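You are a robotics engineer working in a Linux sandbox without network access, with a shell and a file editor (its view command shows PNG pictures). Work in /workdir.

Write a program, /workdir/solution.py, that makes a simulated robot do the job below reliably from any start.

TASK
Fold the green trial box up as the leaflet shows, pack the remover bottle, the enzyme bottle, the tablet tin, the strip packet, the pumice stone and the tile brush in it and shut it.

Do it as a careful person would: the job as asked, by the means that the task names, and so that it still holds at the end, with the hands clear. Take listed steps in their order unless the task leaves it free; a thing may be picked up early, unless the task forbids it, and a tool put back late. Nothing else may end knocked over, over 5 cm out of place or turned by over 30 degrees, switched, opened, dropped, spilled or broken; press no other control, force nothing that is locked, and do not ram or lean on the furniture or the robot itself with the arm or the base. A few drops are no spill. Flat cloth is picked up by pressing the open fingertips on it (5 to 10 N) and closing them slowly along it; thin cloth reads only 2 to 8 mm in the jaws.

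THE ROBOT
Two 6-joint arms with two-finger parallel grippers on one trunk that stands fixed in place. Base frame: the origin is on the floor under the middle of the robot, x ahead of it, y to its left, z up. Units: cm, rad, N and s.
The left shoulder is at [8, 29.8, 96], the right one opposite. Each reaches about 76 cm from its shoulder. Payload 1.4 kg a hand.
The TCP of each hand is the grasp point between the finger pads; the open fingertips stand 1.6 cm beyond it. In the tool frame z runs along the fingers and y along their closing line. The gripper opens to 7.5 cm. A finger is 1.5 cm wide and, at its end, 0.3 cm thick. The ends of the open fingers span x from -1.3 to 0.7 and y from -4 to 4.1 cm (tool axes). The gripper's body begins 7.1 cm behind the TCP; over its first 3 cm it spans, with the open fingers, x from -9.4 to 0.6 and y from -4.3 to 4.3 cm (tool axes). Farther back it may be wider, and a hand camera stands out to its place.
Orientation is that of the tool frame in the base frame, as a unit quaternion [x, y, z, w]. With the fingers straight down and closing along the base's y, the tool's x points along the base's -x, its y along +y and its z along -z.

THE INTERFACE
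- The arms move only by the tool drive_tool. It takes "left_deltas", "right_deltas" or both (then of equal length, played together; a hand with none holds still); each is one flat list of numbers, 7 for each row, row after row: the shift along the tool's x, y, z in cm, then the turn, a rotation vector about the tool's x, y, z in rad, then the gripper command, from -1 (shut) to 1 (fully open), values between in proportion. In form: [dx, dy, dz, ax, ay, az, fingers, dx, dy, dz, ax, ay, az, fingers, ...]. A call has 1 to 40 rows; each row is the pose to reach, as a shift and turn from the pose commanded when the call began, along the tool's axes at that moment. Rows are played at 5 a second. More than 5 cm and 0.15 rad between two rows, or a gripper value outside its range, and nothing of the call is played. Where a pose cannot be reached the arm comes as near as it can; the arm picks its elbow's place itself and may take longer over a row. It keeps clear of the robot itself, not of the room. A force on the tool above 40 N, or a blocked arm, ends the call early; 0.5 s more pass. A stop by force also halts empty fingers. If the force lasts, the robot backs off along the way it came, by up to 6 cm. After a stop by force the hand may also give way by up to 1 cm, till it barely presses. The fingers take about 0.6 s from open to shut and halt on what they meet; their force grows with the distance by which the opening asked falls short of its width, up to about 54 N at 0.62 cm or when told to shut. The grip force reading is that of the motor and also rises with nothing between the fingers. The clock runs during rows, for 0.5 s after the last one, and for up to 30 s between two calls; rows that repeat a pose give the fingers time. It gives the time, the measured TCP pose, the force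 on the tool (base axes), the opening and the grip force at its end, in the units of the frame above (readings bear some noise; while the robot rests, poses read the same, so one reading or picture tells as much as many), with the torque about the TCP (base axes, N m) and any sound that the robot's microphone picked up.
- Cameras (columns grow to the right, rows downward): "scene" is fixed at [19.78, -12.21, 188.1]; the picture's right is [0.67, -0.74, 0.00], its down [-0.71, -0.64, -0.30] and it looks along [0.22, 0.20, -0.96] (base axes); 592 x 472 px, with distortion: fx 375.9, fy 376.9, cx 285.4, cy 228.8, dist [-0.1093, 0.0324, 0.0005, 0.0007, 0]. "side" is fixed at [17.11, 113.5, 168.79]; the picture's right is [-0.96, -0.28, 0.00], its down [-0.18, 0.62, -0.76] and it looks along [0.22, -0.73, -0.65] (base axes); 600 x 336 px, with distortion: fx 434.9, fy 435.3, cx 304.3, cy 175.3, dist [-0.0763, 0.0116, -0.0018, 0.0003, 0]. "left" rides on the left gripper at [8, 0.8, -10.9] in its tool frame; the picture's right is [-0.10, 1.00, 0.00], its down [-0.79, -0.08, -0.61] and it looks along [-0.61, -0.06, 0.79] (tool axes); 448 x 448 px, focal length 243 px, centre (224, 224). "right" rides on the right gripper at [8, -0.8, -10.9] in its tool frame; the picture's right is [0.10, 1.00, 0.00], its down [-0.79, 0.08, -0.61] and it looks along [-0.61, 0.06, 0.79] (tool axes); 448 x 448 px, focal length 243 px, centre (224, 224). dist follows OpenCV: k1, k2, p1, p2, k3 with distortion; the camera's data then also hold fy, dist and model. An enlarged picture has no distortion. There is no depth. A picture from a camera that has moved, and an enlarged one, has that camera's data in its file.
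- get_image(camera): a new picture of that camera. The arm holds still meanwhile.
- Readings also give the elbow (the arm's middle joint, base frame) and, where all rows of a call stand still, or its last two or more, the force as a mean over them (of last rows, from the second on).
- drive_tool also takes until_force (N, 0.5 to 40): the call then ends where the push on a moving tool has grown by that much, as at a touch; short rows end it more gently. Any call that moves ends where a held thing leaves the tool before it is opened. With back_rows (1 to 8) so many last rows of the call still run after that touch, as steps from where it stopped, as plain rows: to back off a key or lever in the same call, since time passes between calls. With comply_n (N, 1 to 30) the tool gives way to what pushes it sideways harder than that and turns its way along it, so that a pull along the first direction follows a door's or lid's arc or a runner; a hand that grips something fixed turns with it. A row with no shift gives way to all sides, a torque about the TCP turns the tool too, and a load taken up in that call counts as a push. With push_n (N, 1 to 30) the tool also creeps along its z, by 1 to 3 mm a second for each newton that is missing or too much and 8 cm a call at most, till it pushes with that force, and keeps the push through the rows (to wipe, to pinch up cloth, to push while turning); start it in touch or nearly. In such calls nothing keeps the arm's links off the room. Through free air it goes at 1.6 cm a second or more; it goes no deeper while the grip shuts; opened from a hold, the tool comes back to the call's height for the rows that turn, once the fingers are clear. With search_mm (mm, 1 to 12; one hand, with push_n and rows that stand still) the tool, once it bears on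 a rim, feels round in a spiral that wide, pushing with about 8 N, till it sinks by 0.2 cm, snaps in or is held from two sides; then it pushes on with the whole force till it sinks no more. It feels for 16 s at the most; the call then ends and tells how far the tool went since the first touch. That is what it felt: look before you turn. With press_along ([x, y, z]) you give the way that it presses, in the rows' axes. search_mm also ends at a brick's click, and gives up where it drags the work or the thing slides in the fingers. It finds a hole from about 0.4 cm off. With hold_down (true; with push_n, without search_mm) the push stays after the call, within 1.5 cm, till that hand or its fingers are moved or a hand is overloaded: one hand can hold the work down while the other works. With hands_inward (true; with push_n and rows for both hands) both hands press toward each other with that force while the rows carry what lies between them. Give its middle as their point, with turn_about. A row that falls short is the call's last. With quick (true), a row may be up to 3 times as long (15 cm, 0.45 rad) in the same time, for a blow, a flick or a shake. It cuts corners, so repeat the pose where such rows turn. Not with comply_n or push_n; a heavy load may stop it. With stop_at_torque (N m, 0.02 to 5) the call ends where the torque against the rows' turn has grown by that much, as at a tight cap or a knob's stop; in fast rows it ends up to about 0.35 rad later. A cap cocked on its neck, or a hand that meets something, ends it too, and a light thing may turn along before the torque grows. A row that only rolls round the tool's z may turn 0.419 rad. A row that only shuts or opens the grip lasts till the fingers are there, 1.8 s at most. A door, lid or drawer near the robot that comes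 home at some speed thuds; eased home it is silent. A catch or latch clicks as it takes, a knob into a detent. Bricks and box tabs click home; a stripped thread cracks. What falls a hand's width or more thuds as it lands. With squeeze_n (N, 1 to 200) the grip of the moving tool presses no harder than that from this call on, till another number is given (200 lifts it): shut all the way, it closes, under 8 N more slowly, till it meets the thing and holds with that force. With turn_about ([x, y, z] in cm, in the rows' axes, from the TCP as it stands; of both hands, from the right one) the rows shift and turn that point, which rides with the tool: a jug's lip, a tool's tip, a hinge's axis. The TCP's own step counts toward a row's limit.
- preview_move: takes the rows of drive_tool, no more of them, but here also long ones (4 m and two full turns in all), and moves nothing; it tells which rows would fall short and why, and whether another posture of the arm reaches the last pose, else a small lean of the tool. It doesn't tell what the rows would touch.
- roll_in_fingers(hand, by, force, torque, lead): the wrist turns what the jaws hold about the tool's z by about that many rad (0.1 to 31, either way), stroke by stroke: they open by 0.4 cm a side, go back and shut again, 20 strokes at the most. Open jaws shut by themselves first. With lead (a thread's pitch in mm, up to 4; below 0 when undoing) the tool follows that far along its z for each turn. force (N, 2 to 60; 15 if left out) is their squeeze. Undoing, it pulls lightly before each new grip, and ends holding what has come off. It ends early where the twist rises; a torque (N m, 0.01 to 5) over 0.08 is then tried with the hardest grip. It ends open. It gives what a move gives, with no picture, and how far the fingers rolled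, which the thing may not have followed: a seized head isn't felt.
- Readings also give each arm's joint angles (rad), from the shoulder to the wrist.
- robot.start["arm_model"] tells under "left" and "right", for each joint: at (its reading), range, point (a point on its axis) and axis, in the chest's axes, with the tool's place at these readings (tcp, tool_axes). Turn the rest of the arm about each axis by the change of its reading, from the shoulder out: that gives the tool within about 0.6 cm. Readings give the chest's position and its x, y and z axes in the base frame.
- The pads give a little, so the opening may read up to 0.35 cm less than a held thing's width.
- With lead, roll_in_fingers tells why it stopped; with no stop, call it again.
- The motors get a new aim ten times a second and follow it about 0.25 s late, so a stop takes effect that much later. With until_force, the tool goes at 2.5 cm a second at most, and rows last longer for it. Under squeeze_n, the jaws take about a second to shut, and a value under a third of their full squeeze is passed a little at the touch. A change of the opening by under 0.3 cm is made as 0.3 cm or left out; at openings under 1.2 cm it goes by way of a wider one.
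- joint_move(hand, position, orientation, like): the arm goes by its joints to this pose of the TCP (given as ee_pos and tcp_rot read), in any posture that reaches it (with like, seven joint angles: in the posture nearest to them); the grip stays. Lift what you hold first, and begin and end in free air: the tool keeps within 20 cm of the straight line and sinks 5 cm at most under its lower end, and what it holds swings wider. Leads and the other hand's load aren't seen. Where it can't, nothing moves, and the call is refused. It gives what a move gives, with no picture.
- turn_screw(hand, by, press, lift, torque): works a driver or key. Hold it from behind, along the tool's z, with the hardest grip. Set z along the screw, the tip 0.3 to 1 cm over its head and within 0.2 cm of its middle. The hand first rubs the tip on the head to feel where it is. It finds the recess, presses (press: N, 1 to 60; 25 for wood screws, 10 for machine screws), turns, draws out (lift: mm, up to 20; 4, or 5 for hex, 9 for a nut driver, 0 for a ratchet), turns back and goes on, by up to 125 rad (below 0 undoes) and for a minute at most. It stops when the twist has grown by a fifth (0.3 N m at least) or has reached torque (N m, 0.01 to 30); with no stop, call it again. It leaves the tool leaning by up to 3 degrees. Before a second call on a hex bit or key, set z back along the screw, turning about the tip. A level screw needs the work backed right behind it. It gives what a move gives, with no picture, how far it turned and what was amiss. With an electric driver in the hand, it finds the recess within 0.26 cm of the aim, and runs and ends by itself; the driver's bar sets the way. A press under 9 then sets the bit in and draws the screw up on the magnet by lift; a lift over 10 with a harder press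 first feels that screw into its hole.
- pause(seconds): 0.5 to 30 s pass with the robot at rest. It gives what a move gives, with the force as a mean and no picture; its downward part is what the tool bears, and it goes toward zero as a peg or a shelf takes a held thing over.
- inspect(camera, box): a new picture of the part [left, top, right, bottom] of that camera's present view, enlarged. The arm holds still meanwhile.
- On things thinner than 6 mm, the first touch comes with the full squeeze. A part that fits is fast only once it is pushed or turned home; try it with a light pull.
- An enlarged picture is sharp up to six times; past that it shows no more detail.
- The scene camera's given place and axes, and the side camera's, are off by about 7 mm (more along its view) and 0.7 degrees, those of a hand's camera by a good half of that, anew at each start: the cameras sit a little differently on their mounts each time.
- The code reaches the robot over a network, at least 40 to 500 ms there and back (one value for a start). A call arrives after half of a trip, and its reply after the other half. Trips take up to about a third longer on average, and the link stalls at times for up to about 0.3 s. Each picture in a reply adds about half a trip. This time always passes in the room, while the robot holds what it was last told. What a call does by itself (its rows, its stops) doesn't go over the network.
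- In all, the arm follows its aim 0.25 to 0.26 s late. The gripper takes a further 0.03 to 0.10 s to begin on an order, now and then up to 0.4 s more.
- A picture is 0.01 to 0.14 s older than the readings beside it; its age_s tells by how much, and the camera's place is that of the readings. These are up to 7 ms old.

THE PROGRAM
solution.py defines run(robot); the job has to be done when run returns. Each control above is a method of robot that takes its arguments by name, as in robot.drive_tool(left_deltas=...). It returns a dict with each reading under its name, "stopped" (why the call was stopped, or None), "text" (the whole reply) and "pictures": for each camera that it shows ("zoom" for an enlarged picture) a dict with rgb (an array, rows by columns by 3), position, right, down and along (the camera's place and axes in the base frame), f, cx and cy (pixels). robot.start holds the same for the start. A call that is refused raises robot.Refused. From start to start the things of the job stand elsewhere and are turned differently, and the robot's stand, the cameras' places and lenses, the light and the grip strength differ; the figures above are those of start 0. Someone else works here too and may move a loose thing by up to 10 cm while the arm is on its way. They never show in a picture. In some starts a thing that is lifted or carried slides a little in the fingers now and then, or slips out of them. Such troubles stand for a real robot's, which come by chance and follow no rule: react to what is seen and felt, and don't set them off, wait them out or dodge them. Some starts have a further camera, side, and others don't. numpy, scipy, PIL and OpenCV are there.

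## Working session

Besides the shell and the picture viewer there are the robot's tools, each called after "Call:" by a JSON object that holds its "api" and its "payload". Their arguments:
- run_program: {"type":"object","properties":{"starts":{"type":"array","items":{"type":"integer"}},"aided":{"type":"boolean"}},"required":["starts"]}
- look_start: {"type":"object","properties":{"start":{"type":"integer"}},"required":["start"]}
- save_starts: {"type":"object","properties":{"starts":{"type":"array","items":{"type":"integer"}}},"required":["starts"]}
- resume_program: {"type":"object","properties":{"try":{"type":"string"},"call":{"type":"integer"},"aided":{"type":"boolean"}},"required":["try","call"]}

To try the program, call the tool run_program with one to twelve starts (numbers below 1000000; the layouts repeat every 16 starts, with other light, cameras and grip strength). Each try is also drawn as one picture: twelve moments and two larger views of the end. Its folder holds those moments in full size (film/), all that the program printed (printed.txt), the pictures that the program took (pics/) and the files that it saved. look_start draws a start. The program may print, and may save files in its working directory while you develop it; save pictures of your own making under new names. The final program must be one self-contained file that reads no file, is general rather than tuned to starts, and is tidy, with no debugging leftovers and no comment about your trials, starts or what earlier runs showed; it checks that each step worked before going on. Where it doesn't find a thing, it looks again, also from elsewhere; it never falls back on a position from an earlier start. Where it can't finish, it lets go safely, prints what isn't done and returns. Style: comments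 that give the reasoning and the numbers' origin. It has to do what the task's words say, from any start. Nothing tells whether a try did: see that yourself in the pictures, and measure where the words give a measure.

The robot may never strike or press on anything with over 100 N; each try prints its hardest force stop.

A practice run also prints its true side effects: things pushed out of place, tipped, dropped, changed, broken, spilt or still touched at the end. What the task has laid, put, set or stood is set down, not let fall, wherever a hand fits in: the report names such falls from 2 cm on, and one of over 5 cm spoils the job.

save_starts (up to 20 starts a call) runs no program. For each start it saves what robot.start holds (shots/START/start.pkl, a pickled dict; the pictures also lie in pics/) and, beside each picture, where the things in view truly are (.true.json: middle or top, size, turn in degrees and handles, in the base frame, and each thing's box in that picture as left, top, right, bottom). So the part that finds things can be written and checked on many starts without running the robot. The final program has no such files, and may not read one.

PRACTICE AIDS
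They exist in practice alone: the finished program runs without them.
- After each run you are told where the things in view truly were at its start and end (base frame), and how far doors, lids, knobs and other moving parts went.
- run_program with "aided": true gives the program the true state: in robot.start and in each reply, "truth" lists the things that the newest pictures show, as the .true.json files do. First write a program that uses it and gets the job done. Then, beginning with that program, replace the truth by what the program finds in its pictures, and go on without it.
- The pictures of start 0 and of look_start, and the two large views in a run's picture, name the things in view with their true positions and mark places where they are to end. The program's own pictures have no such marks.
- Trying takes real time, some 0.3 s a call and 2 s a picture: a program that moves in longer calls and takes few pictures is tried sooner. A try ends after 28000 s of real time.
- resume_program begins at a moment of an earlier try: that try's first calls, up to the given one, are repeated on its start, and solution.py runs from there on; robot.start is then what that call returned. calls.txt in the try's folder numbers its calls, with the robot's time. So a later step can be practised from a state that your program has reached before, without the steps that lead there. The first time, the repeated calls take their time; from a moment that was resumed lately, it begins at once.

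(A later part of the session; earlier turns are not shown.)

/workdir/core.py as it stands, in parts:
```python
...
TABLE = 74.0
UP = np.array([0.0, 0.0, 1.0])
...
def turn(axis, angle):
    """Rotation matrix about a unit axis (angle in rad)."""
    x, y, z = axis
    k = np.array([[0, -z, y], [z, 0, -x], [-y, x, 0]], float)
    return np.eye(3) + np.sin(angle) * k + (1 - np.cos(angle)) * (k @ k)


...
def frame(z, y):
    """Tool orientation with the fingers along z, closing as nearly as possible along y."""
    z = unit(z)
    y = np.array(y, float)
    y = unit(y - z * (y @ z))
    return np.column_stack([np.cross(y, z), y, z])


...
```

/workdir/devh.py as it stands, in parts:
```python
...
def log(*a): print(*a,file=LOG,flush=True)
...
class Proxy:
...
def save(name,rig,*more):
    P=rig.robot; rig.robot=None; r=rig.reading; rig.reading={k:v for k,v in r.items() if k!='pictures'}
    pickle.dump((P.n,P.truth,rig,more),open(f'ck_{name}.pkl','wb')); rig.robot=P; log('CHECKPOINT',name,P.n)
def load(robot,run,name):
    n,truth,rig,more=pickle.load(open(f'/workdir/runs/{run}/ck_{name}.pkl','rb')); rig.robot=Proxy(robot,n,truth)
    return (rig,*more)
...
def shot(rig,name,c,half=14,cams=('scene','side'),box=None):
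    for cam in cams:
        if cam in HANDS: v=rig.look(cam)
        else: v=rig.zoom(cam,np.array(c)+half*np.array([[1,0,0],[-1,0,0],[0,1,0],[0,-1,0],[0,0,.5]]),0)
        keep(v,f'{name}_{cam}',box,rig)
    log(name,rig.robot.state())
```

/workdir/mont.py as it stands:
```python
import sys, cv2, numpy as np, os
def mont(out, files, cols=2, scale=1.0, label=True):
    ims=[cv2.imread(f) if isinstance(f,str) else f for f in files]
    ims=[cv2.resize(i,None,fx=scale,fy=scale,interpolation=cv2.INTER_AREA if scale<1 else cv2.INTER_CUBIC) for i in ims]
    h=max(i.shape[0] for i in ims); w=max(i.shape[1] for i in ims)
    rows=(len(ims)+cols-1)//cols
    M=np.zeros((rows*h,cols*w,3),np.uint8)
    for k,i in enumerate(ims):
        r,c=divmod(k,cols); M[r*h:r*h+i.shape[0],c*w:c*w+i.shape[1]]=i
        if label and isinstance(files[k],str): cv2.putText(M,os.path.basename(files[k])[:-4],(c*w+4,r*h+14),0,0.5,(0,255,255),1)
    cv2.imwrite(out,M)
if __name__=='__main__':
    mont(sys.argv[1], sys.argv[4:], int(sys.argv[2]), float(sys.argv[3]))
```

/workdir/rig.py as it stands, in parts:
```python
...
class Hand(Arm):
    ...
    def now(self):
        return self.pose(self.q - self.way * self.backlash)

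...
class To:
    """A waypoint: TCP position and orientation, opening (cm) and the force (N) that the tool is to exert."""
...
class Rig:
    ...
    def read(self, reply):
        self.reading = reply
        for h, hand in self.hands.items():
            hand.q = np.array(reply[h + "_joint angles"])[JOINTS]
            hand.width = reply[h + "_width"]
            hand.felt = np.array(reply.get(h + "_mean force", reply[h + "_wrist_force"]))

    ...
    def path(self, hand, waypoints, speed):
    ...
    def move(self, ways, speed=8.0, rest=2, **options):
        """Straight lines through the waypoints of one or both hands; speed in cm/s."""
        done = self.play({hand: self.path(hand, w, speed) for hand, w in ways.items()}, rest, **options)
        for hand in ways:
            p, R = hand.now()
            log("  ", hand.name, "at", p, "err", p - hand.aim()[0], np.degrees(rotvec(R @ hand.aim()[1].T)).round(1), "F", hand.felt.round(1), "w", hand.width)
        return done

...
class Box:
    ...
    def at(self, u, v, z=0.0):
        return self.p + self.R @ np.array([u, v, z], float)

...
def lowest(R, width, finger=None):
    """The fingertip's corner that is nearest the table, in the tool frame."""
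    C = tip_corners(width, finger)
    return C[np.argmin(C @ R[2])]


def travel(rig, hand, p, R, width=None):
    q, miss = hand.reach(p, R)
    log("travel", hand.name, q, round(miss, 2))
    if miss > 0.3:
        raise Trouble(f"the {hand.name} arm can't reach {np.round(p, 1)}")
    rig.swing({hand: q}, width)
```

```bash
cd /workdir && cat vis.py && cat rig.py
```

```text
from core import *

CARD = 0.25


def mirrored(points):
    return [(-u, v) for u, v in points[::-1]]


def symmetric(half):
    return half + mirrored(half)


def _panels():
    P = {"base": (None, (0, 0), (1, 0), symmetric([(10.15, -9.15), (10.15, 9.15)])),
         "front": ("base", (0, -9.15), (-1, 0), symmetric([(10.2, -14.4), (10.2, -9.15)])),
         "top": ("front", (0, -14.48), (-1, 0), symmetric([(9.72, -15.17), (9.75, -14.4)])),
         "inner": ("top", (0, -15.17), (-1, 0), symmetric([(7.1, -20.32), (9.42, -20.02), (9.72, -15.17)])),
         "back": ("base", (0, 9.15), (1, 0), symmetric([(10.1, 9.15), (10.1, 14.4)])),
         "lid": ("back", (0, 14.45), (1, 0), symmetric([(9.68, 14.4), (9.68, 31.72)])),
         "flap": ("lid", (0, 31.74), (1, 0), symmetric([(9.08, 31.72), (7.89, 36.12)]))}
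    side = [(10.15, -8.75), (15.3, -8.75), (15.3, 8.75), (10.15, 8.75)]
    ear = [(10.45, 8.75), (15.1, 8.75), (15.1, 12.75), (14.13, 14.65), (10.45, 14.65)]
    wing = [(9.68, 15.1), (10.5, 15.28), (11.38, 15.83), (12.3, 16.83), (13.18, 18.15), (14.06, 20.0),
            (14.06, 29.26), (9.68, 31.06)]
    for name, s in (("far", 1), ("near", -1)):
        flip = (lambda points: points) if s > 0 else mirrored
        P[name] = ("base", (s * 10.15, 0), (0, -s), flip(side))
        P[name + " back ear"] = (name, (0, 8.8), (1, 0), flip(ear))
        P[name + " front ear"] = (name, (0, -8.8), (-1, 0), flip([(u, -v) for u, v in ear[::-1]]))
        P[name + " wing"] = ("lid", (s * 9.69, 0), (0, -s), flip(wing))
    return P


PANELS = _panels()


def panel_poses(angles):
    """Each panel's (R, t) from the flat blank's mid-plane to the box frame; angles in degrees."""
    poses = {}
    for name, (parent, pivot, axis, _) in PANELS.items():
        if parent is None:
            poses[name] = np.eye(3), np.array([0, 0, CARD / 2])
            continue
        R, t = poses[parent]
        a = angles.get(name, 0.0)
        if a:
            r, c = turn((*axis, 0), np.radians(a)), np.array([*pivot, 0.0])
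            R, t = R @ r, t + R @ (c - r @ c)
        poses[name] = R, t
    return poses


def _rim(spacing=0.8):
    names, points, tangents = [], [], []
    for k, (name, (_, _, _, outline)) in enumerate(PANELS.items()):
        V = np.array(outline, float)
        for a, b in zip(V, np.roll(V, -1, 0)):
            n = max(1, int(round(np.linalg.norm(b - a) / spacing)))
            for t in (np.arange(n) + 0.5) / n:
                names.append(k), points.append([*(a + t * (b - a)), 0]), tangents.append([*unit(b - a), 0])
    return np.array(names), np.array(points), np.array(tangents)


RIM_PANEL, RIM_POINT, RIM_TANGENT = _rim()
CORNERS = [np.array([(u, v, z) for u, v in p[3] for z in (-CARD / 2, CARD / 2)]) for p in PANELS.values()]


class View:
    def __init__(self, pic):
        self.rgb = pic["rgb"]
        self.p = np.array(pic["position"], float)
        self.R = Rotation.from_matrix(np.column_stack([pic["right"], pic["down"], pic["along"]])).as_matrix()
        self.f = np.array([pic["f"], pic.get("fy", pic["f"])], float)
        self.c = np.array([pic["cx"], pic["cy"]], float) - 0.5
        self.dist = np.array(pic["dist"], float) if pic.get("dist") is not None else None
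        smooth = cv2.GaussianBlur(self.rgb.astype(np.float32), (0, 0), 0.8)
        r, g, b = smooth[..., 0], smooth[..., 1], smooth[..., 2]
        self.green = (g - r) / (g + r + 8)
        self.light = (r + g + b) / 3

    def lens(self, C):
        z = np.maximum(C[..., 2:], 0.5)
        xy = C[..., :2] / z
        if self.dist is not None:
            k1, k2, p1, p2, _ = self.dist
            x, y = xy[..., 0], xy[..., 1]
            r = np.minimum(x * x + y * y, 2.0)
            f = 1 + k1 * r + k2 * r * r
            xy = np.stack([x * f + 2 * p1 * x * y + p2 * (r + 2 * x * x), y * f + p1 * (r + 2 * y * y) + 2 * p2 * x * y], -1)
        return xy * self.f + self.c

    def project(self, X):
        return self.lens((np.asarray(X, float) - self.p) @ self.R)


def sample(image, px):
    px = px.astype(np.float32)
    return cv2.remap(image, px[..., 0], px[..., 1], cv2.INTER_LINEAR, borderMode=cv2.BORDER_CONSTANT, borderValue=float("nan"))


def silhouette(view, R, t, poses, scale=1.0):
    """Mask of the box whose frame lies at (R, t) in the camera's frame."""
    mask = np.zeros((int(view.rgb.shape[0] * scale), int(view.rgb.shape[1] * scale)), np.uint8)
    for corners, (Rp, tp) in zip(CORNERS, poses.values()):
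        px = (view.lens((corners @ Rp.T + tp) @ R.T + t) + 0.5) * scale - 0.5
        cv2.fillConvexPoly(mask, cv2.convexHull(np.round(np.clip(px, -3e4, 3e4) * 8).astype(np.int32)), 1, shift=3)
    return mask


def rim_points(poses, flat, panel):
    Rs = np.array([p[0] for p in poses.values()])[panel]
    ts = np.array([p[1] for p in poses.values()])[panel]
    return np.einsum("nij,nj->ni", Rs, flat) + ts


def outline(view, R, t, poses):
    """Points on the box's outline in this view: flat coordinates, panel, pixel, outward normal."""
    mask = silhouette(view, R, t, poses)
    flat = np.vstack([RIM_POINT + [0, 0, z] for z in (-CARD / 2, CARD / 2)])
    panel, tangent = np.tile(RIM_PANEL, 2), np.vstack([RIM_TANGENT] * 2)
    C = rim_points(poses, flat, panel) @ R.T + t
    px = view.lens(C)
    d = view.lens(rim_points(poses, flat + 0.1 * tangent, panel) @ R.T + t) - px
    n = np.stack([d[:, 1], -d[:, 0]], 1) / (np.linalg.norm(d, axis=1)[:, None] + 1e-9)
    inward = view.lens(rim_points(poses, flat + 0.1 * cross(UP[None], tangent), panel) @ R.T + t) - px
    n *= np.where((inward * n).sum(1) > 0, -1, 1)[:, None]
    half = len(RIM_POINT)
    ahead = ((px[:half] - px[half:]) * n[:half]).sum(1) > 0
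    keep = np.r_[ahead, ~ahead] & (C[:, 2] > 3)
    H, W = mask.shape
    for gap in (2.0, 2.0 + 0.5 * view.f[0] / np.maximum(C[:, 2:], 3)):
        o = np.round(px + gap * n).astype(int)
        keep &= (o[:, 0] >= 0) & (o[:, 0] < W) & (o[:, 1] >= 0) & (o[:, 1] < H)
        keep &= mask[np.clip(o[:, 1], 0, H - 1), np.clip(o[:, 0], 0, W - 1)] == 0
    return flat[keep], panel[keep], px[keep], n[keep]


def find_edges(view, px, n, span):
    """How far along each normal the card really ends against a lighter, not green ground (nan: not seen)."""
    s = np.arange(-span - 4, span + 4.01, 0.5)
    at = px[:, None] + s[None, :, None] * n[:, None]
    g, light = sample(view.green, at), sample(view.light, at)
    k = np.arange(6, len(s) - 6)
    inside, outside = (g[:, k - 6] + g[:, k - 4]) / 2, (g[:, k + 6] + g[:, k + 4]) / 2
    with np.errstate(invalid="ignore"):
        good = (inside > 0.07) & (outside < 0.04) & (light[:, k + 6] > 0.95 * light[:, k - 6])
        score = np.where(good, np.nan_to_num(g[:, k - 2] - g[:, k + 2]), 0) * np.exp(-0.5 * (s[k] / span) ** 2)
    best = score.argmax(1)
    rows = np.arange(len(px))
    j = k[best]
    level = (inside[rows, best] + outside[rows, best]) / 2
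    window = g[rows[:, None], j[:, None] + np.arange(-4, 5)]
    rise = np.clip((window - level[:, None]) / (inside[rows, best] - outside[rows, best] + 1e-6)[:, None], -0.5, 0.5)
    return np.where(score[rows, best] > 0.03, s[j] + 0.5 * rise.sum(1), np.nan)


def pnp(view, R, t, angles={}, spans=(30, 30, 20, 12, 8, 5, 3, 3), prior=1.0):
    poses = panel_poses(angles)
    R0, t0 = R, t
    for span in spans:
        flat, panel, px, n = outline(view, R, t, poses)
        if len(px) < 10: return None
        off = find_edges(view, px, n, span)
        ok = np.isfinite(off)
        if ok.sum() < 10: return None
        X = rim_points(poses, flat[ok], panel[ok]); n = n[ok]; goal = px[ok] + off[ok, None] * n
        for it in range(3):
            C = X @ R.T + t
            f = lambda x: ((view.lens(C @ rotmat(x[:3]).T + x[3:]) - goal) * n).sum(1)
            r = f(np.zeros(6)); J = np.stack([(f(np.eye(6)[i] * 1e-4) - r) / 1e-4 for i in range(6)], 1)
            w = 1 / (1 + (r / (span / 4)) ** 2)
            H = J.T @ (J * w[:, None])
            x = -np.linalg.solve(H + np.diag([1e3] * 3 + [span / 3.] * 3) * prior, J.T @ (w * r))
            R, t = rotmat(x[:3]) @ R, rotmat(x[:3]) @ t + x[3:]
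    return dict(R=R, t=t, rms=np.sqrt(np.average(r * r, weights=w)), n=ok.sum(), H=H, X=X, goal=goal, nrm=n, inl=(np.abs(r) < 1.2).mean())
from vis import *
from scipy.optimize import least_squares
import re


class Trouble(Exception):
    """A step could not be done."""


class Hand(Arm):
    def __init__(self, name, start):
        super().__init__(start["arm_model"][name], np.array(start["chest position"]))
        self.name = name
        self.side = 1 if name == "left" else -1
        self.lag_middle = np.array([0, -5, -2, -1, 0, 0]) / 1000
        self.lag_half = np.array([6.5, 25, 16, 14, 13, 13]) / 1000
        self.backlash = np.array([3, 1, 0.5, 1, 2, 1.5]) / 1000
        self.lag_seen = [[] for _ in range(6)]
        self.way = np.zeros(6)
        self.q = np.array(start[name + "_joint angles"])[JOINTS]
        self.goal, self.sent = self.q.copy(), self.q.copy()
        self.grip, self.force = 1.0, np.zeros(3)
        self.width = start[name + "_width"]
        self.set_error(np.zeros(18))
        view = View(start["pictures"][name])
        R = Rotation.from_quat(start[name + "_tcp_rot"]).as_matrix()
        self.mount = R.T @ (view.p - start[name + "_ee_pos"]), R.T @ view.R
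        self.shots = []

    def set_error(self, x):
        self.error = np.array(x)
        self.base_turn, self.camera_turn = rotmat(x[6:9]), rotmat(x[15:18])

    def true_chain(self, q):
        p, R, points, axes = self.chain(q + self.error[:6])
        B, o = self.base_turn, self.points[0]
        shift = o - B @ o + self.error[9:12]
        return B @ p + shift, B @ R, points @ B.T + shift, axes @ B.T

    def now(self):
        return self.pose(self.q - self.way * self.backlash)

    def aim(self):
        return self.pose(self.goal)

    def camera(self, q):
        p, R = self.pose(q)
        return p + R @ (self.mount[0] + self.error[12:15]), R @ self.mount[1] @ self.camera_turn

    def note_lag(self, travelled):
        lag = self.sent - self.q
        for j in np.flatnonzero((np.abs(travelled) > 0.04) & (travelled * self.way > 0) & (np.abs(lag) < 0.06)):
            self.lag_seen[j] = self.lag_seen[j][-30:] + [(self.way[j], lag[j])]
            ahead = np.median([l for w, l in self.lag_seen[j] if w > 0] + [self.lag_middle[j] + self.lag_half[j]])
            back = np.median([l for w, l in self.lag_seen[j] if w < 0] + [self.lag_middle[j] - self.lag_half[j]])
            self.lag_middle[j], self.lag_half[j] = (ahead + back) / 2, (ahead - back) / 2


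class To:
    """A waypoint: TCP position and orientation, opening (cm) and the force (N) that the tool is to exert."""

    def __init__(self, p=None, R=None, width=None, force=None, rows=1):
        self.p, self.R, self.width, self.force, self.rows = p, R, width, force, rows


class Rig:
    def __init__(self, robot):
        self.robot = robot
        self.hands = {h: Hand(h, robot.start) for h in HANDS}
        self.left, self.right = self.hands["left"], self.hands["right"]
        self.reading = robot.start
        self.fixed = {c: View(p) for c, p in robot.start["pictures"].items() if c not in HANDS}

    def read(self, reply):
        self.reading = reply
        for h, hand in self.hands.items():
            hand.q = np.array(reply[h + "_joint angles"])[JOINTS]
            hand.width = reply[h + "_width"]
            hand.felt = np.array(reply.get(h + "_mean force", reply[h + "_wrist_force"]))

    def play(self, paths, rest=0, **options):
        """paths: hand -> rows of (joint angles, grip, force)."""
        count = max(map(len, paths.values())) + rest
        rows = {}
        for hand, path in paths.items():
            last, way, out = hand.goal, hand.way, []
            for q, grip, force in path + [path[-1]] * (count - len(path)):
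                way = np.clip(way + (q - last) / 0.002, -1, 1)
                sent = q + hand.lag_middle + way * (hand.lag_half + hand.backlash)
                if force.any():
                    p, R, points, axes = hand.true_chain(q)
                    sent = sent + cross(axes, p + 1.6 * R[:, 2] - points) @ force / 100 / STIFFNESS
                out.append((np.clip(sent, hand.limits[:, 0] + 0.005, hand.limits[:, 1] - 0.005), grip, q, way, force))
                last = q
            rows[hand] = [(hand.sent, hand.grip, hand.goal, hand.way, hand.force)] + out
        fine = {hand: [] for hand in rows}
        for k in range(count):
            parts = 1
            for hand, r in rows.items():
                (p0, R0), (p1, R1) = hand.read_pose(r[k][0]), hand.read_pose(r[k + 1][0])
                parts = max(parts, int(max(np.linalg.norm(p1 - p0) / 4.7, np.linalg.norm(rotvec(R0.T @ R1)) / 0.14)) + 1)
            for hand, r in rows.items():
                fine[hand] += [tuple(a + (b - a) * i / parts for a, b in zip(r[k], r[k + 1])) for i in range(1, parts + 1)]
        for first in range(0, len(fine[hand]), 40):
            deltas = {}
            for hand, r in fine.items():
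                p0, R0 = hand.read_pose(hand.sent)
                flat = []
                for row in r[first:first + 40]:
                    p, R = hand.read_pose(row[0])
                    flat += [*(R0.T @ (p - p0)), *rotvec(R0.T @ R), np.clip(row[1], -1, 1)]
                deltas[hand.name + "_deltas"] = [float(x) for x in flat]
            reply = self.robot.drive_tool(**deltas, **options)
            self.read(reply)
            short = [f"{k}: {v}" for k, v in reply.items() if "out of reach" in k]
            for hand, r in fine.items():
                hand.sent, hand.grip, hand.goal, hand.way, hand.force = r[first:first + 40][-1]
            if reply["stopped"] or short:
                log("STOP", reply["stopped"], short)
                for hand in fine:
                    if reply["stopped"]:
                        hand.sent, hand.goal, hand.force = hand.q.copy(), hand.q.copy(), np.zeros(3)
                return False
        return True

    def path(self, hand, waypoints, speed):
        (p, R), q, grip, force, rows = hand.aim(), hand.goal, hand.grip, hand.force, []
        for w in waypoints:
            p1, R1 = p if w.p is None else np.array(w.p, float), R if w.R is None else w.R
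            grip1 = grip if w.width is None else w.width / 3.75 - 1
            force1 = force if w.force is None else np.array(w.force, float)
            spin = rotvec(R.T @ R1)
            n = max(w.rows, int(np.ceil(max(np.linalg.norm(p1 - p), 12 * np.linalg.norm(spin)) / (speed / 5) - 1e-6)))
            for t in np.arange(1, n + 1) / n:
                q, miss = hand.solve(p + t * (p1 - p), R @ rotmat(t * spin), q)
                if miss > 0.3:
                    raise Trouble(f"the {hand.name} arm can't reach {np.round(p1, 1)}")
                rows.append((q, grip + t * (grip1 - grip), force + t * (force1 - force)))
            p, R, grip, force = p1, R1, grip1, force1
        return rows

    def move(self, ways, speed=8.0, rest=2, **options):
        """Straight lines through the waypoints of one or both hands; speed in cm/s."""
        done = self.play({hand: self.path(hand, w, speed) for hand, w in ways.items()}, rest, **options)
        for hand in ways:
            p, R = hand.now()
            log("  ", hand.name, "at", p, "err", p - hand.aim()[0], np.degrees(rotvec(R @ hand.aim()[1].T)).round(1), "F", hand.felt.round(1), "w", hand.width)
        return done

    def swing(self, goals, width=None):
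        """Move in joint space through free air."""
        paths, before = {}, {hand: hand.goal for hand in goals}
        n = max(int(np.max(np.abs(q - hand.goal) / [.07, .07, .08, .11, .11, .12])) + 2 for hand, q in goals.items())
        for hand, q in goals.items():
            grip = hand.grip if width is None else width / 3.75 - 1
            paths[hand] = [(hand.goal + t * (q - hand.goal), grip, np.zeros(3)) for t in np.arange(1, n + 1) / n]
        done = self.play(paths, rest=3)
        if done:
            for hand in goals:
                hand.note_lag(hand.goal - before[hand])
        return done

    def settle(self, hand):
        goal, hand.goal = hand.goal, hand.q - hand.way * hand.backlash
        self.play({hand: [(goal, hand.grip, hand.force)]}, rest=2)

    def look(self, camera, box=None):
        reply = self.robot.get_image(camera=camera) if box is None else self.robot.inspect(camera=camera, box=[int(b) for b in box])
        view = View(next(iter(reply["pictures"].values())))
        if camera in HANDS:
            hand = self.hands[camera]
            view.q = hand.q - hand.way * hand.backlash
            view.p, view.R = hand.camera(view.q)
        else:
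            view.p, view.R = self.fixed[camera].p, self.fixed[camera].R
        view.camera = camera
        return view

    def zoom(self, camera, points, margin=6):
        whole = self.fixed[camera]
        px = whole.project(points)
        size = np.array(whole.rgb.shape[1::-1])
        return self.look(camera, [*np.clip(px.min(0) - margin, 0, size - 20), *np.clip(px.max(0) + margin, 20, size)])


class Box:
    def __init__(self, x, y, yaw):
        self.place(x, y, yaw)
        self.angles = {}

    def place(self, x, y, yaw):
        self.p, self.yaw, self.R = np.array([x, y, TABLE]), yaw, turn(UP, yaw)

    def at(self, u, v, z=0.0):
        return self.p + self.R @ np.array([u, v, z], float)

    def seen_from(self, view):
        return view.R.T @ self.R, view.R.T @ (self.p - view.p)

    def corners(self):
        return np.vstack([c @ R.T + t for c, (R, t) in zip(CORNERS, panel_poses(self.angles).values())]) @ self.R.T + self.p


def find_blank(view):
    """Best match of the flat blank's shape to the green on the table, in a plan of 0.5 cm cells."""
    x, y = np.meshgrid(np.arange(-30, 120, 0.5), np.arange(-80, 80, 0.5), indexing="ij")
    px = view.project(np.dstack([x, y, np.full(x.shape, TABLE)]))
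    green, light = np.nan_to_num(sample(view.green, px)), np.nan_to_num(sample(view.light, px))
    plan = np.where(green > 0.08, 1.0, np.where(green < -0.03, -1.0, 0.0)).astype(np.float32)
    best = None
    for yaw in np.radians(np.arange(-180, 180, 3)):
        shape = np.zeros((161, 161), np.uint8)
        for corners in CORNERS:
            cells = (corners @ turn(UP, yaw).T)[:, 1::-1] * 2 + 80
            cv2.fillConvexPoly(shape, cv2.convexHull(np.round(cells).astype(np.int32)), 1)
        rim = cv2.dilate(shape, np.ones((9, 9), np.uint8))
        score = cv2.matchTemplate(plan, (2.0 * shape - rim).astype(np.float32), cv2.TM_CCORR) / shape.sum()
        i, j = np.unravel_index(score.argmax(), score.shape)
        if best is None or score[i, j] > best[0]:
            best = score[i, j], x[i + 80, j + 80], y[i + 80, j + 80], yaw
    return best[0], Box(*best[1:])


def fit_box(box, views, free=(), spans=(12, 8, 5, 3, 3), pose=True):
    """Refine the box's place and the free fold angles on its outline in these views."""
    def unpack(x):
        return np.array([x[0], x[1], TABLE]), turn(UP, x[2]), {**box.angles, **dict(zip(free, np.degrees(x[3:])))}

    x = x0 = np.r_[box.p[:2], box.yaw, np.radians([box.angles.get(n, 0.0) for n in free])]
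    prior = np.r_[np.array([0.3, 0.3, 30]) * (1 if pose else 1e6), [3.0] * len(free)]
    for span in spans:
        p, R, angles = unpack(x)
        poses, found = panel_poses(angles), []
        for view in views:
            flat, panel, px, n = outline(view, view.R.T @ R, view.R.T @ (p - view.p), poses)
            if len(px):
                off = find_edges(view, px, n, span)
                ok = np.isfinite(off)
                found.append((view, flat[ok], panel[ok], px[ok] + off[ok, None] * n[ok], n[ok]))
        if sum(len(f[1]) for f in found) < 8:
            return None

        def miss(x):
            p, R, angles = unpack(x)
            poses = panel_poses(angles)
            return np.concatenate([((view.project(rim_points(poses, flat, panel) @ R.T + p) - goal) * n).sum(1)
                                   for view, flat, panel, goal, n in found])

        for _ in range(2):
            r = miss(x)
            J = np.stack([(miss(x + 1e-4 * e) - r) / 1e-4 for e in np.eye(len(x))], 1)
            w = 1 / (1 + (r / max(span / 4, 1)) ** 2)
            H = J.T @ (J * w[:, None]) + np.diag(prior)
            x = x - np.linalg.solve(H, J.T @ (w * r) + prior * (x - x0))
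    box.angles = unpack(x)[2]
    box.place(*x[:3])
    return dict(n=len(r), good=int((np.abs(r) < 1.5).sum()), sd=np.sqrt(np.diag(np.linalg.inv(H))))


ERROR_PRIOR = np.r_[[0.04] * 6, 0.008, 0.02, 0.008, 1.5, 0.6, 0.6, [0.4] * 3, [0.006] * 3]


def calibrate(hand):
    def miss(x):
        hand.set_error(x)
        out = [x / ERROR_PRIOR]
        for view, q, X, goal, n in hand.shots:
            p, R = hand.camera(q)
            out.append(((view.lens((X - p) @ R) - goal) * n).sum(1) * 3 / np.sqrt(len(X)))
        return np.concatenate(out)
    fit = least_squares(miss, hand.error, x_scale=ERROR_PRIOR, max_nfev=10)
    hand.set_error(fit.x)
    return np.sqrt((fit.fun[18:] ** 2).sum() / 9 / len(hand.shots))


def add_shot(hand, view, box):
    fit = pnp(view, *box.seen_from(view), box.angles, spans=(30, 30, 20, 12, 8, 5, 3, 3) if len(hand.shots) < 4 else (15, 12, 8, 5, 3, 3))
    if fit is None or fit["n"] < 35 or fit["inl"] < 0.9:
        log("shot refused", fit and (fit["n"], fit["inl"]))
        return False
    view.rgb = view.green = view.light = None
    hand.shots.append((view, view.q, fit["X"][::2] @ box.R.T + box.p, fit["goal"][::2], fit["nrm"][::2]))
    return True


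PARK = np.array([-0.8, 0.1, 1.6, 1.3, 1.57, 0.0])


def clear_of_room(hand, q, box, floor):
    p, R = hand.pose(q)
    P = hand_points(7.5) @ R.T + p
    return P[:, 2].min() > TABLE + floor and P[:, 0].min() > 16 and P[:, 0].max() < box.p[0] + 17


def survey(rig, hand, box, count=12):
    rng = np.random.default_rng(1)
    options = []
    for _ in range(400):
        p = box.at(rng.uniform(-14, 14), rng.uniform(-15, 15) + 6 * hand.side, rng.uniform(8, 18))
        a = rng.uniform(0, 2 * np.pi)
        R = frame([rng.uniform(-.4, .7), rng.uniform(-.7, .7), -1], [np.cos(a), np.sin(a), 0])
        eye, sight = p + R @ [8, 0, -10.9], R @ unit([-.3, 0, .95])
        if sight[2] > -0.5 or np.linalg.norm(eye + sight * (TABLE - eye[2]) / sight[2] - box.at(0, 5)) > 16:
            continue
        q, miss = hand.reach(p, R)
        if miss < 0.05 and clear_of_room(hand, q, box, 5):
            options.append(q)
        if len(options) == 50:
            break
    chosen = [min(options, key=lambda q: np.abs(q - [0.6, 0.4, 1.8, 0.8, 1.57, 0]).sum())]
    while len(chosen) < count:
        chosen.append(max(options, key=lambda q: min(np.linalg.norm((q - c) * [2, 2, 2, 1.5, 2, 0.7]) for c in chosen)))
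    while chosen:
        q = chosen.pop(int(np.argmin([np.abs(c - hand.goal).max() for c in chosen])))
        if not all(clear_of_room(hand, hand.goal + t * (q - hand.goal), box, 4) for t in (.2, .4, .6, .8)):
            rig.swing({hand: (hand.goal + q) / 2 * [1, 0, 0, 0, 1, 1] + [0, .15, 1.7, 1.1, 0, 0]})
        rig.swing({hand: q})
        log("q err", ((hand.q - hand.way * hand.backlash - q) * 1000).round())
        if add_shot(hand, rig.look(hand.name), box):
            rms = calibrate(hand)
    log(hand.name, "calibrated", len(hand.shots), round(rms, 2), hand.error)
    rig.swing({hand: np.r_[hand.goal[0], PARK[1:]]})
    rig.swing({hand: PARK})


def tip_corners(width, finger=None):
    return np.array([(x, s * (width / 2 + t), 1.6) for x in (-0.85, 0.65) for t in (0, 0.3)
                     for s in ((1, -1) if finger is None else (finger,))])


def lowest(R, width, finger=None):
    """The fingertip's corner that is nearest the table, in the tool frame."""
    C = tip_corners(width, finger)
    return C[np.argmin(C @ R[2])]


def travel(rig, hand, p, R, width=None):
    q, miss = hand.reach(p, R)
    log("travel", hand.name, q, round(miss, 2))
    if miss > 0.3:
        raise Trouble(f"the {hand.name} arm can't reach {np.round(p, 1)}")
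    rig.swing({hand: q}, width)
```

```bash
cd /workdir && cat devh.py && cat solution.py && cat show.sh && ls runs
```

```text
"""development harness: logging, truth, checkpoints"""
import numpy as np, pickle, sys, cv2, time
import core
np.set_printoptions(precision=2,suppress=True,linewidth=220)
LOG=open('log.txt','w')
def log(*a): print(*a,file=LOG,flush=True)
core.log=log
from rig import *
SH={'left side':'near','right side':'far','left back ear':'near back ear','right back ear':'far back ear','left front ear':'near front ear','right front ear':'far front ear',
    'front wall':'front','wall top':'top','inner wall':'inner','back wall':'back','lid':'lid','lid flap':'flap','left lid wing':'near wing','right lid wing':'far wing'}
class Proxy:
    def __init__(s,robot,n=0,truth=None):
        s.r=robot; s.n=n; s.start=robot.start; s.Refused=robot.Refused; s.truth=truth or {}; s.note(robot.start)
    def note(s,r):
        for t in r.get('truth',[]) or []:
            n=t['name'].replace('green trial box ',''); s.truth[SH.get(n,n)]=dict(t,seen=s.n)
    def __getattr__(s,name):
        def f(**k):
            s.n+=1; r=getattr(s.r,name)(**k); s.note(r)
            x=[f'{a}:{b}' for a,b in r.items() if not any(w in a for w in('left_','right_','chest','joints allow','pictures','text','truth','taken','times','stop','out of reach')) and a!='t' and b is not None]
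            if x: log('   #',s.n,x)
            return r
        return f
    def state(s):
        b=s.truth.get('green trial box')
        if not b: return ''
        return f"[{s.n}] TRUE "+' '.join(f"{n}={t['now']:.0f}" for n,t in sorted(s.truth.items()) if 'now' in t and abs(t['now'])>=1)+f" box {b['centre']} {b['yaw']} tilt {b['tilt']}"
def save(name,rig,*more):
    P=rig.robot; rig.robot=None; r=rig.reading; rig.reading={k:v for k,v in r.items() if k!='pictures'}
    pickle.dump((P.n,P.truth,rig,more),open(f'ck_{name}.pkl','wb')); rig.robot=P; log('CHECKPOINT',name,P.n)
def load(robot,run,name):
    n,truth,rig,more=pickle.load(open(f'/workdir/runs/{run}/ck_{name}.pkl','rb')); rig.robot=Proxy(robot,n,truth)
    return (rig,*more)
def keep(view,name,box=None,rig=None):
    im=view.rgb[:,:,::-1].copy(); im=np.clip(im*(110/np.median(im)),0,255).astype(np.uint8)
    pickle.dump((view,box,rig.robot.truth if rig else None,{h:(H.q,H.width) for h,H in rig.hands.items()} if rig else None),open(name+'.pkl','wb'))
    if box is not None:
        for x in outline(view,*box.seen_from(view),panel_poses(box.angles))[2]: cv2.circle(im,tuple(np.round(x).astype(int)),1,(0,0,255),-1)
    cv2.imwrite(name+'.png',im)
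def shot(rig,name,c,half=14,cams=('scene','side'),box=None):
    for cam in cams:
        if cam in HANDS: v=rig.look(cam)
        else: v=rig.zoom(cam,np.array(c)+half*np.array([[1,0,0],[-1,0,0],[0,1,0],[0,-1,0],[0,0,.5]]),0)
        keep(v,f'{name}_{cam}',box,rig)
    log(name,rig.robot.state())
import sys; sys.path.insert(0,'/workdir')
from devh import *
def run(robot):
    rig,box=load(robot,'009_start10','cal'); L,Rh=rig.left,rig.right; B=box.R
    RH=B@frame([0.15,-0.55,-1],[1,0.3,0]); lo=lowest(RH,0)
    travel(rig,L,box.at(-3,0,10)-RH@lo,RH,0)
    rig.move({L:[To(box.at(-3,0,1)-RH@lo),To(box.at(-3,0,0.25)-RH@lo,rows=4),To(force=[0,0,-15],rows=3)]})
    n=-B[:,0]; v=-7
    for k,(kind,lean,slant,F) in enumerate([('pad',5,20,6),('pad',15,30,6),('pad',15,30,3),('edge',0,0,6),('edge',8,0,6)]):
      try:
        lean,slant=np.radians([lean,slant])
        z=turn(B[:,1],lean)@turn(B[:,0],slant)@-UP; y=turn(B[:,1],lean)@n
        if kind=='pad': R=frame(z,y); lo=lowest(R,7.5,-1); w=7.5
        else: R=frame(z,B[:,1]); lo=np.array([.65,0,1.6]); w=0
        P=lambda u,h: box.at(u,v,h)-R@lo
        travel(rig,Rh,P(16.3,4),R,w)
        rig.move({Rh:[To(P(16.3,1)),To(P(16.3,0),rows=4),To(force=[0,0,-1.5],rows=2)]})
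        h0=(Rh.now()[0]+Rh.now()[1]@lo)[2]-TABLE; log('h0',h0)
        rig.move({Rh:[To(P(15.4,h0),rows=5),To(force=n*F-UP*1.5,rows=3)]})
        rig.move({Rh:[To(force=n*F,rows=3),To(P(15.4,h0+.5),rows=5)]})
        shot(rig,f'{k}a',box.at(15,v),8,['right'],box)
        rig.move({Rh:[To(P(15.2,h0+1.2),rows=5)]})
        shot(rig,f'{k}b',box.at(15,v),8,['right'],box)
        up=rig.robot.truth['far']['now']>3
        rig.move({Rh:[To(P(14.5,2),force=n*0,rows=5)]})
        if up: break
        rig.move({Rh:[To(P(15,4))]})
      except Trouble as e: log(e)
    save('up',rig,box,R,lo)
    for u in (12,10.5,9.5,8.5,12):
        rig.move({Rh:[To(P(u,2))]},speed=4)
        shot(rig,f'e{u}',box.at(15,v),8,['right'],box)
#!/bin/bash
# show.sh cols scale : log + montage of the pictures saved by the last run
cd /workdir; R=$(ls -d runs/* | tail -1); echo $R; cut -c1-260 $R/log.txt; rm -f v/a.png
python3 mont.py v/a.png ${1:-4} ${2:-0.6} $(ls -tr $R/*.png | grep -v film.png) 2>&1 | tail -1
002_start11
003_start10
004_start11
005_start4
006_start4
007_start11
008_start7
008_start9
009_start10
010_start10
011_start10
```

```bash
cd /workdir && python3 - <<'E'
s=open('devh.py').read()
s=s.replace("rig.robot=Proxy(robot,n,truth)\n","rig.robot=Proxy(robot,n,truth)\n    for h,H in rig.hands.items():\n        fresh=Hand(h,pickle.load(open('/workdir/shots/10/start.pkl','rb')))\n        for k,v in fresh.__dict__.items(): H.__dict__.setdefault(k,v)\n")
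open('devh.py','w').write(s)
E
cat mont.py; cat tr.py
```

```text
import sys, cv2, numpy as np, os
def mont(out, files, cols=2, scale=1.0, label=True):
    ims=[cv2.imread(f) if isinstance(f,str) else f for f in files]
    ims=[cv2.resize(i,None,fx=scale,fy=scale,interpolation=cv2.INTER_AREA if scale<1 else cv2.INTER_CUBIC) for i in ims]
    h=max(i.shape[0] for i in ims); w=max(i.shape[1] for i in ims)
    rows=(len(ims)+cols-1)//cols
    M=np.zeros((rows*h,cols*w,3),np.uint8)
    for k,i in enumerate(ims):
        r,c=divmod(k,cols); M[r*h:r*h+i.shape[0],c*w:c*w+i.shape[1]]=i
        if label and isinstance(files[k],str): cv2.putText(M,os.path.basename(files[k])[:-4],(c*w+4,r*h+14),0,0.5,(0,255,255),1)
    cv2.imwrite(out,M)
if __name__=='__main__':
    mont(sys.argv[1], sys.argv[4:], int(sys.argv[2]), float(sys.argv[3]))
import json,glob
def truth(s):
    T={}
    for f in sorted(glob.glob(f'shots/{s}/pics/*.true.json')):
        for t in json.load(open(f))['things']:
            T.setdefault(t['name'],t)
    return T
if __name__=='__main__':
  for s in range(16):
    T=truth(s)
    print(s, end=' ')
    for n in ['green trial box','remover bottle','enzyme bottle','tablet tin','strip packet','pumice stone','tile brush']:
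        t=T.get(n)
        print(n[:5], t and (t['centre'][:2], t['yaw']), end=' ')
    print(T['green trial box']['size'], T['green trial box']['centre'][2])
  names=set()
  for s in range(16):
    for n,t in truth(s).items(): names.add((n,tuple(t.get('size',()))))
  for n in sorted(names): print(n)
```

Call:
{"api": "resume_program", "payload": {"try": "009_start10", "call": 56, "aided": true}}

```text
start 10: the program ran to its end; ended at 170 s after 29 calls; force stops 0; side effects: trial box is still touched; picture: runs/012_start10/film.png
truly, at the start (base frame, cm): green trial box middle [35.3, -3.2, 74.1], turned -3.0 degrees; remover bottle middle [20.6, -25.1, 75.1], turned 98.0 degrees; green trial box inside top [35.3, -3.0, 74.3], turned -3.0 degrees; enzyme bottle middle [29.5, -32.4, 75.1], turned 48.0 degrees; tablet tin middle [58.4, -28.1, 75.1], turned 80.0 degrees; strip packet middle [35.9, 50.6, 75.0], turned 174.0 degrees; pumice stone middle [30.2, 43.3, 75.1], turned 57.0 degrees; tile brush middle [49.2, 33.8, 75.1], turned 117.0 degrees; green trial box front wall middle [34.6, -15.0, 74.1], turned to -0.0 degrees (shut 90.0, open 0.0); green trial box wall top middle [34.4, -18.0, 74.1], turned to -0.0 degrees (shut 90.0, open 0.0); green trial box left front ear middle [21.8, -14.1, 74.1], turned to -0.0 degrees (shut 90.0, open 0.0); green trial box inner wall middle [34.3, -20.9, 74.1], turned to -0.0 degrees (shut 90.0, open 0.0); green trial box left side middle [22.5, -2.4, 74.1], turned to 0.0 degrees (shut 90.0, open 0.0); green trial box right front ear middle [47.4, -15.6, 74.1], turned to -0.0 degrees (shut 90.0, open 0.0); green trial box right side middle [48.1, -3.9, 74.1], turned to 0.0 degrees (shut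 90.0, open 0.0); green trial box back wall middle [36.0, 8.6, 74.1], turned to -0.0 degrees (shut 90.0, open 0.0)
truly, at the end (base frame, cm): green trial box middle [35.3, -3.2, 74.1], turned -3.0 degrees; remover bottle middle [20.6, -25.1, 75.1], turned 98.0 degrees; green trial box inside top [35.3, -3.0, 74.3], turned -3.0 degrees; enzyme bottle middle [29.5, -32.4, 75.1], turned 48.0 degrees; tablet tin middle [58.4, -28.1, 75.1], turned 80.0 degrees; strip packet middle [35.9, 50.6, 75.0], turned 174.0 degrees; pumice stone middle [30.2, 43.3, 75.1], turned 57.0 degrees; tile brush middle [49.2, 33.8, 75.1], turned 117.0 degrees; green trial box right front ear middle [47.4, -15.7, 74.2], turned to 0.0 degrees (shut 90.0, open 0.0); green trial box left side middle [22.5, -2.4, 74.1], turned to 0.0 degrees (shut 90.0, open 0.0); green trial box right side middle [48.1, -3.9, 74.1], turned to 0.0 degrees (shut 90.0, open 0.0); green trial box front wall middle [34.6, -15.0, 74.1], turned to 0.0 degrees (shut 90.0, open 0.0); green trial box back wall middle [36.0, 8.6, 74.1], turned to 0.0 degrees (shut 90.0, open 0.0); green trial box wall top middle [34.4, -18.0, 74.2], turned to -0.0 degrees (shut 90.0, open 0.0); green trial box left back ear middle [23.2, 9.3, 74.2], turned to 0.0 degrees (shut 90.0, open 0.0); green trial box inner wall middle [34.2, -20.9, 74.2], turned to -0.0 degrees (shut 90.0, open 0.0)
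truly, parts that move: green trial box front wall turns from 90 (shut) to 0 (open) degrees: -0 at the start, -0 to -0 on the way, 0 at the end; green trial box wall top turns from 90 (shut) to 0 (open) degrees: -0 at the start, -0 to -0 on the way, -0 at the end; green trial box left front ear turns from 90 (shut) to 0 (open) degrees: -0 at the start, -0 to -0 on the way, 0 at the end; green trial box inner wall turns from 90 (shut) to 0 (open) degrees: -0 at the start, -0 to -0 on the way, -0 at the end; green trial box left side turns from 90 (shut) to 0 (open) degrees: 0 at the start, 0 to 0 on the way, 0 at the end; green trial box right front ear turns from 90 (shut) to 0 (open) degrees: -0 at the start, -0 to -0 on the way, 0 at the end; green trial box right side turns from 90 (shut) to 0 (open) degrees: 0 at the start, 0 to 6.1 on the way, 0 at the end; green trial box back wall turns from 90 (shut) to 0 (open) degrees: -0 at the start, -0 to -0 on the way, 0 at the end
```

```bash
cd /workdir && ./show.sh 4 0.6
```

```text
runs/012_start10
travel left [ 0.86  0.36  1.9   0.36  1.32 -0.44] 0.0
   left at [31.93 -2.12 75.41] err [-0.62  0.47 -0.56] [ 1.   1.1 -0.4] F [ 0.5  0.2 15.9] w 0.0
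travel right [ 0.4   0.83  1.32  0.89  1.22 -1.1 ] 0.0
   right at [ 47.49 -10.32  75.9 ] err [-0.37  0.25 -0.17] [0.2 0.3 0.6] F [-0.4  0.   0.9] w 7.5
h0 -0.19569676109816214
   right at [ 45.74 -10.24  75.78] err [-1.22  0.28 -0.1 ] [0.5 2.  0.2] F [5.4 0.5 3. ] w 7.5
   right at [ 42.26 -10.86  76.46] err [-4.7  -0.34  0.08] [-1.6 10.3 -0.5] F [-1.2 -0.4 -0.4] w 7.5
0a [63] TRUE  box [35.3, -3.2, 74.1] -3.0 tilt 0
   right at [ 42.02 -10.91  76.36] err [-4.75 -0.4  -0.72] [-1.7 10.7 -0.5] F [3.1 0.4 0.8] w 7.5
0b [65] TRUE  box [35.3, -3.2, 74.1] -3.0 tilt 0
   right at [ 44.55 -10.42  77.42] err [-1.51  0.05 -0.65] [-0.6  3.6 -0.5] F [ 1.8  0.3 -0.7] w 7.5
   right at [ 46.3  -10.36  79.83] err [-0.26  0.14 -0.24] [0.5 0.9 0. ] F [-0.   0.1 -0.9] w 7.5
travel right [ 0.31  0.95  1.12  1.1   1.   -1.16] 0.0
   right at [ 48.2  -10.91  76.55] err [-0.06 -0.01 -0.15] [ 0.2 -0.1  0.1] F [-0.1  0.   0.6] w 7.5
h0 -0.14421075398777816
   right at [ 47.36 -11.03  76.09] err [-0.   -0.18 -0.47] [ 0.2  0.3 -0.3] F [ 7.1 -0.8  1.1] w 7.5
   right at [ 47.35 -11.03  76.62] err [-0.01 -0.19 -0.44] [ 0.   0.7 -0.3] F [ 5.5 -1.4 -2.2] w 7.5
1a [72] TRUE far=5 box [35.3, -3.2, 74.1] -3.0 tilt 0
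   right at [ 47.29 -11.05  76.71] err [ 0.13 -0.22 -1.05] [ 0.1  0.4 -0.3] F [ 9.3 -0.8 -2.2] w 7.5
1b [74] TRUE far=6 box [35.3, -3.2, 74.1] -3.0 tilt 0
   right at [ 45.81 -10.68  78.08] err [-0.65  0.11 -0.62] [-0.2  1.5  0.4] F [ 2.3  0.4 -0.6] w 7.5
CHECKPOINT up 75
   right at [ 43.74 -10.61  78.2 ] err [-0.22  0.04 -0.5 ] [0.  0.9 0.1] F [ 2.3  0.3 -0.9] w 7.5
e12 [77] TRUE  box [35.3, -3.2, 74.1] -3.0 tilt 0
   right at [ 42.24 -10.48  78.2 ] err [-0.23  0.08 -0.5 ] [-0.   0.9  0.1] F [ 2.  -0.  -0.7] w 7.5
e10.5 [79] TRUE  box [35.3, -3.2, 74.1] -3.0 tilt 0
   right at [ 41.22 -10.47  78.2 ] err [-0.25  0.04 -0.5 ] [-0.1  1.   0.1] F [ 1.9  0.2 -0.6] w 7.5
e9.5 [81] TRUE  box [35.3, -3.2, 74.1] -3.0 tilt 0
   right at [ 40.34 -10.37  78.2 ] err [-0.13  0.08 -0.5 ] [-0.   0.7  0. ] F [ 1.8  0.1 -0.4] w 7.5
e8.5 [83] TRUE  box [35.3, -3.2, 74.1] -3.0 tilt 0
   right at [ 44.1 -10.5  79.2] err [0.13 0.14 0.5 ] [ 0.4 -0.4  0.1] F [-2.3 -0.3  0.6] w 7.5
e12 [85] TRUE  box [35.3, -3.2, 74.1] -3.0 tilt 0
```

View /workdir/v/a.png

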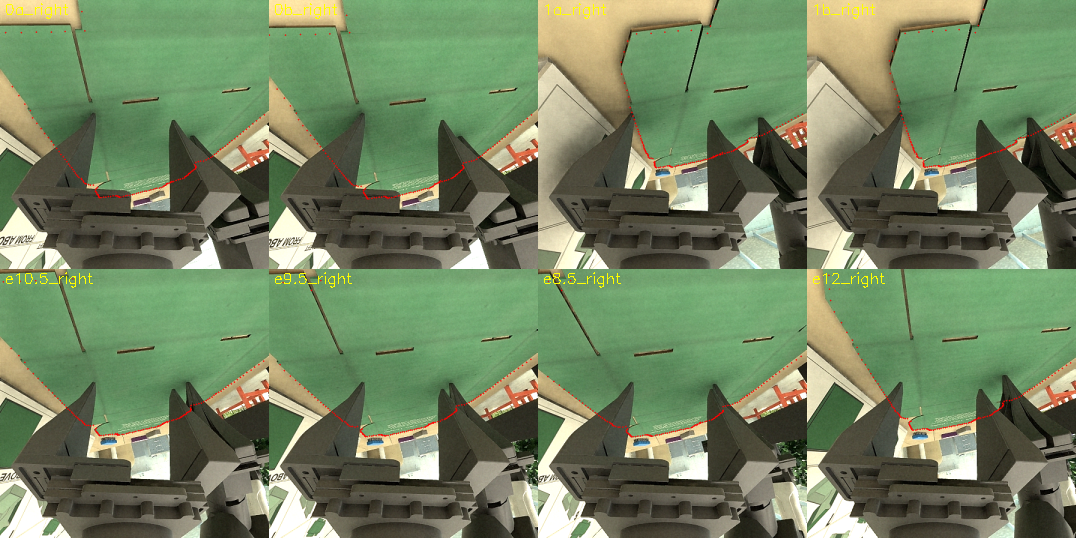

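```bash
cd /workdir && cat > solution.py <<'E'
import sys; sys.path.insert(0,'/workdir')
from devh import *
def run(robot):
    rig,box=load(robot,'009_start10','cal'); L,Rh=rig.left,rig.right; B=box.R
    RH=B@frame([0.15,-0.75,-1],[1,0.3,0]); lo=lowest(RH,0)
    travel(rig,L,box.at(-3,3,10)-RH@lo,RH,0)
    rig.move({L:[To(box.at(-3,3,1)-RH@lo),To(box.at(-3,3,0.25)-RH@lo,rows=4),To(force=[0,0,-15],rows=3)]})
    n=-B[:,0]; v=-7; F=6
    lean,slant=np.radians([18,30])
    z=turn(B[:,1],lean)@turn(B[:,0],slant)@-UP; y=turn(B[:,1],lean)@n
    R=frame(z,y); lo=lowest(R,7.5,-1); w=7.5
    P=lambda u,h: box.at(u,v,h)-R@lo
    travel(rig,Rh,P(16.3,4),R,w)
    rig.move({Rh:[To(P(16.3,1)),To(P(16.3,0),rows=4),To(force=[0,0,-1.5],rows=2)]})
    h0=(Rh.now()[0]+Rh.now()[1]@lo)[2]-TABLE; log('h0',h0)
    rig.move({Rh:[To(P(15.4,h0),rows=5),To(force=n*F-UP*1.5,rows=3)]})
    def arc(a,F,T,r=5.25):
        a=np.radians(a); rad=-n*np.cos(a)+UP*np.sin(a); tan=n*np.sin(a)+UP*np.cos(a)
        return To(P(10.15+r*np.cos(a),h0+r*np.sin(a)),force=-rad*F+tan*T,rows=4)
    for a,f in ((10,6),(20,6),(35,4),(50,2)):
        rig.move({Rh:[arc(a,f,1)]})
        shot(rig,f'a{a}',box.at(15,v),8,['right'],box)
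    save('up',rig,box,R,lo,h0)
    for u in (13,11.5,10.3,14,9,14):
        rig.move({Rh:[To(P(u,2.5),force=n*0)]},speed=4)
        shot(rig,f'e{u}_{rig.robot.n}',box.at(15,v),8,['right'],box)
E
```

```text
(no output)
```

Call:
{"api": "resume_program", "payload": {"try": "009_start10", "call": 56, "aided": true}}

```text
start 10: the program ran to its end; ended at 158 s after 25 calls; force stops 0; side effects: trial box is still touched; picture: runs/013_start10/film.png
truly, at the start (base frame, cm): green trial box middle [35.3, -3.2, 74.1], turned -3.0 degrees; remover bottle middle [20.6, -25.1, 75.1], turned 98.0 degrees; green trial box inside top [35.3, -3.0, 74.3], turned -3.0 degrees; enzyme bottle middle [29.5, -32.4, 75.1], turned 48.0 degrees; tablet tin middle [58.4, -28.1, 75.1], turned 80.0 degrees; strip packet middle [35.9, 50.6, 75.0], turned 174.0 degrees; pumice stone middle [30.2, 43.3, 75.1], turned 57.0 degrees; tile brush middle [49.2, 33.8, 75.1], turned 117.0 degrees; green trial box front wall middle [34.6, -15.0, 74.1], turned to -0.0 degrees (shut 90.0, open 0.0); green trial box wall top middle [34.4, -18.0, 74.1], turned to -0.0 degrees (shut 90.0, open 0.0); green trial box left front ear middle [21.8, -14.1, 74.1], turned to -0.0 degrees (shut 90.0, open 0.0); green trial box inner wall middle [34.3, -20.9, 74.1], turned to -0.0 degrees (shut 90.0, open 0.0); green trial box left side middle [22.5, -2.4, 74.1], turned to 0.0 degrees (shut 90.0, open 0.0); green trial box right front ear middle [47.4, -15.6, 74.1], turned to -0.0 degrees (shut 90.0, open 0.0); green trial box right side middle [48.1, -3.9, 74.1], turned to 0.0 degrees (shut 90.0, open 0.0); green trial box back wall middle [36.0, 8.6, 74.1], turned to -0.0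 degrees (shut 90.0, open 0.0)
truly, at the end (base frame, cm): green trial box middle [35.2, -3.2, 74.1], turned -4.0 degrees; remover bottle middle [20.6, -25.1, 75.1], turned 98.0 degrees; green trial box inside top [35.2, -3.1, 74.3], turned -4.0 degrees; enzyme bottle middle [29.5, -32.4, 75.1], turned 48.0 degrees; tablet tin middle [58.4, -28.1, 75.1], turned 80.0 degrees; strip packet middle [35.9, 50.6, 75.0], turned 174.0 degrees; pumice stone middle [30.2, 43.3, 75.1], turned 57.0 degrees; tile brush middle [49.2, 33.8, 75.1], turned 117.0 degrees; green trial box right front ear middle [47.1, -15.8, 74.2], turned to -0.0 degrees (shut 90.0, open 0.0); green trial box back wall middle [36.0, 8.6, 74.1], turned to 0.1 degrees (shut 90.0, open 0.0); green trial box right side middle [48.0, -4.1, 74.2], turned to 0.0 degrees (shut 90.0, open 0.0); green trial box left side middle [22.4, -2.4, 74.2], turned to 0.1 degrees (shut 90.0, open 0.0); green trial box left back ear middle [23.2, 9.4, 74.2], turned to 0.1 degrees (shut 90.0, open 0.0); green trial box front wall middle [34.4, -15.0, 74.2], turned to -0.0 degrees (shut 90.0, open 0.0); green trial box wall top middle [34.2, -18.0, 74.2], turned to -0.0 degrees (shut 90.0, open 0.0); green trial box inner wall middle [34.0, -21.0, 74.2], turned to -0.0 degrees (shut 90.0, open 0.0)
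truly, parts that move: green trial box front wall turns from 90 (shut) to 0 (open) degrees: -0 at the start, -0 to -0 on the way, -0 at the end; green trial box wall top turns from 90 (shut) to 0 (open) degrees: -0 at the start, -0 to -0 on the way, -0 at the end; green trial box left front ear turns from 90 (shut) to 0 (open) degrees: -0 at the start, -0 to -0 on the way, -0 at the end; green trial box inner wall turns from 90 (shut) to 0 (open) degrees: -0 at the start, -0 to -0 on the way, -0 at the end; green trial box left side turns from 90 (shut) to 0 (open) degrees: 0 at the start, 0 to 0.1 on the way, 0.1 at the end; green trial box right front ear turns from 90 (shut) to 0 (open) degrees: -0 at the start, -0 to -0 on the way, -0 at the end; green trial box right side turns from 90 (shut) to 0 (open) degrees: 0 at the start, 0 to 8.2 on the way, 0 at the end; green trial box back wall turns from 90 (shut) to 0 (open) degrees: -0 at the start, -0 to 0.1 on the way, 0.1 at the end
```

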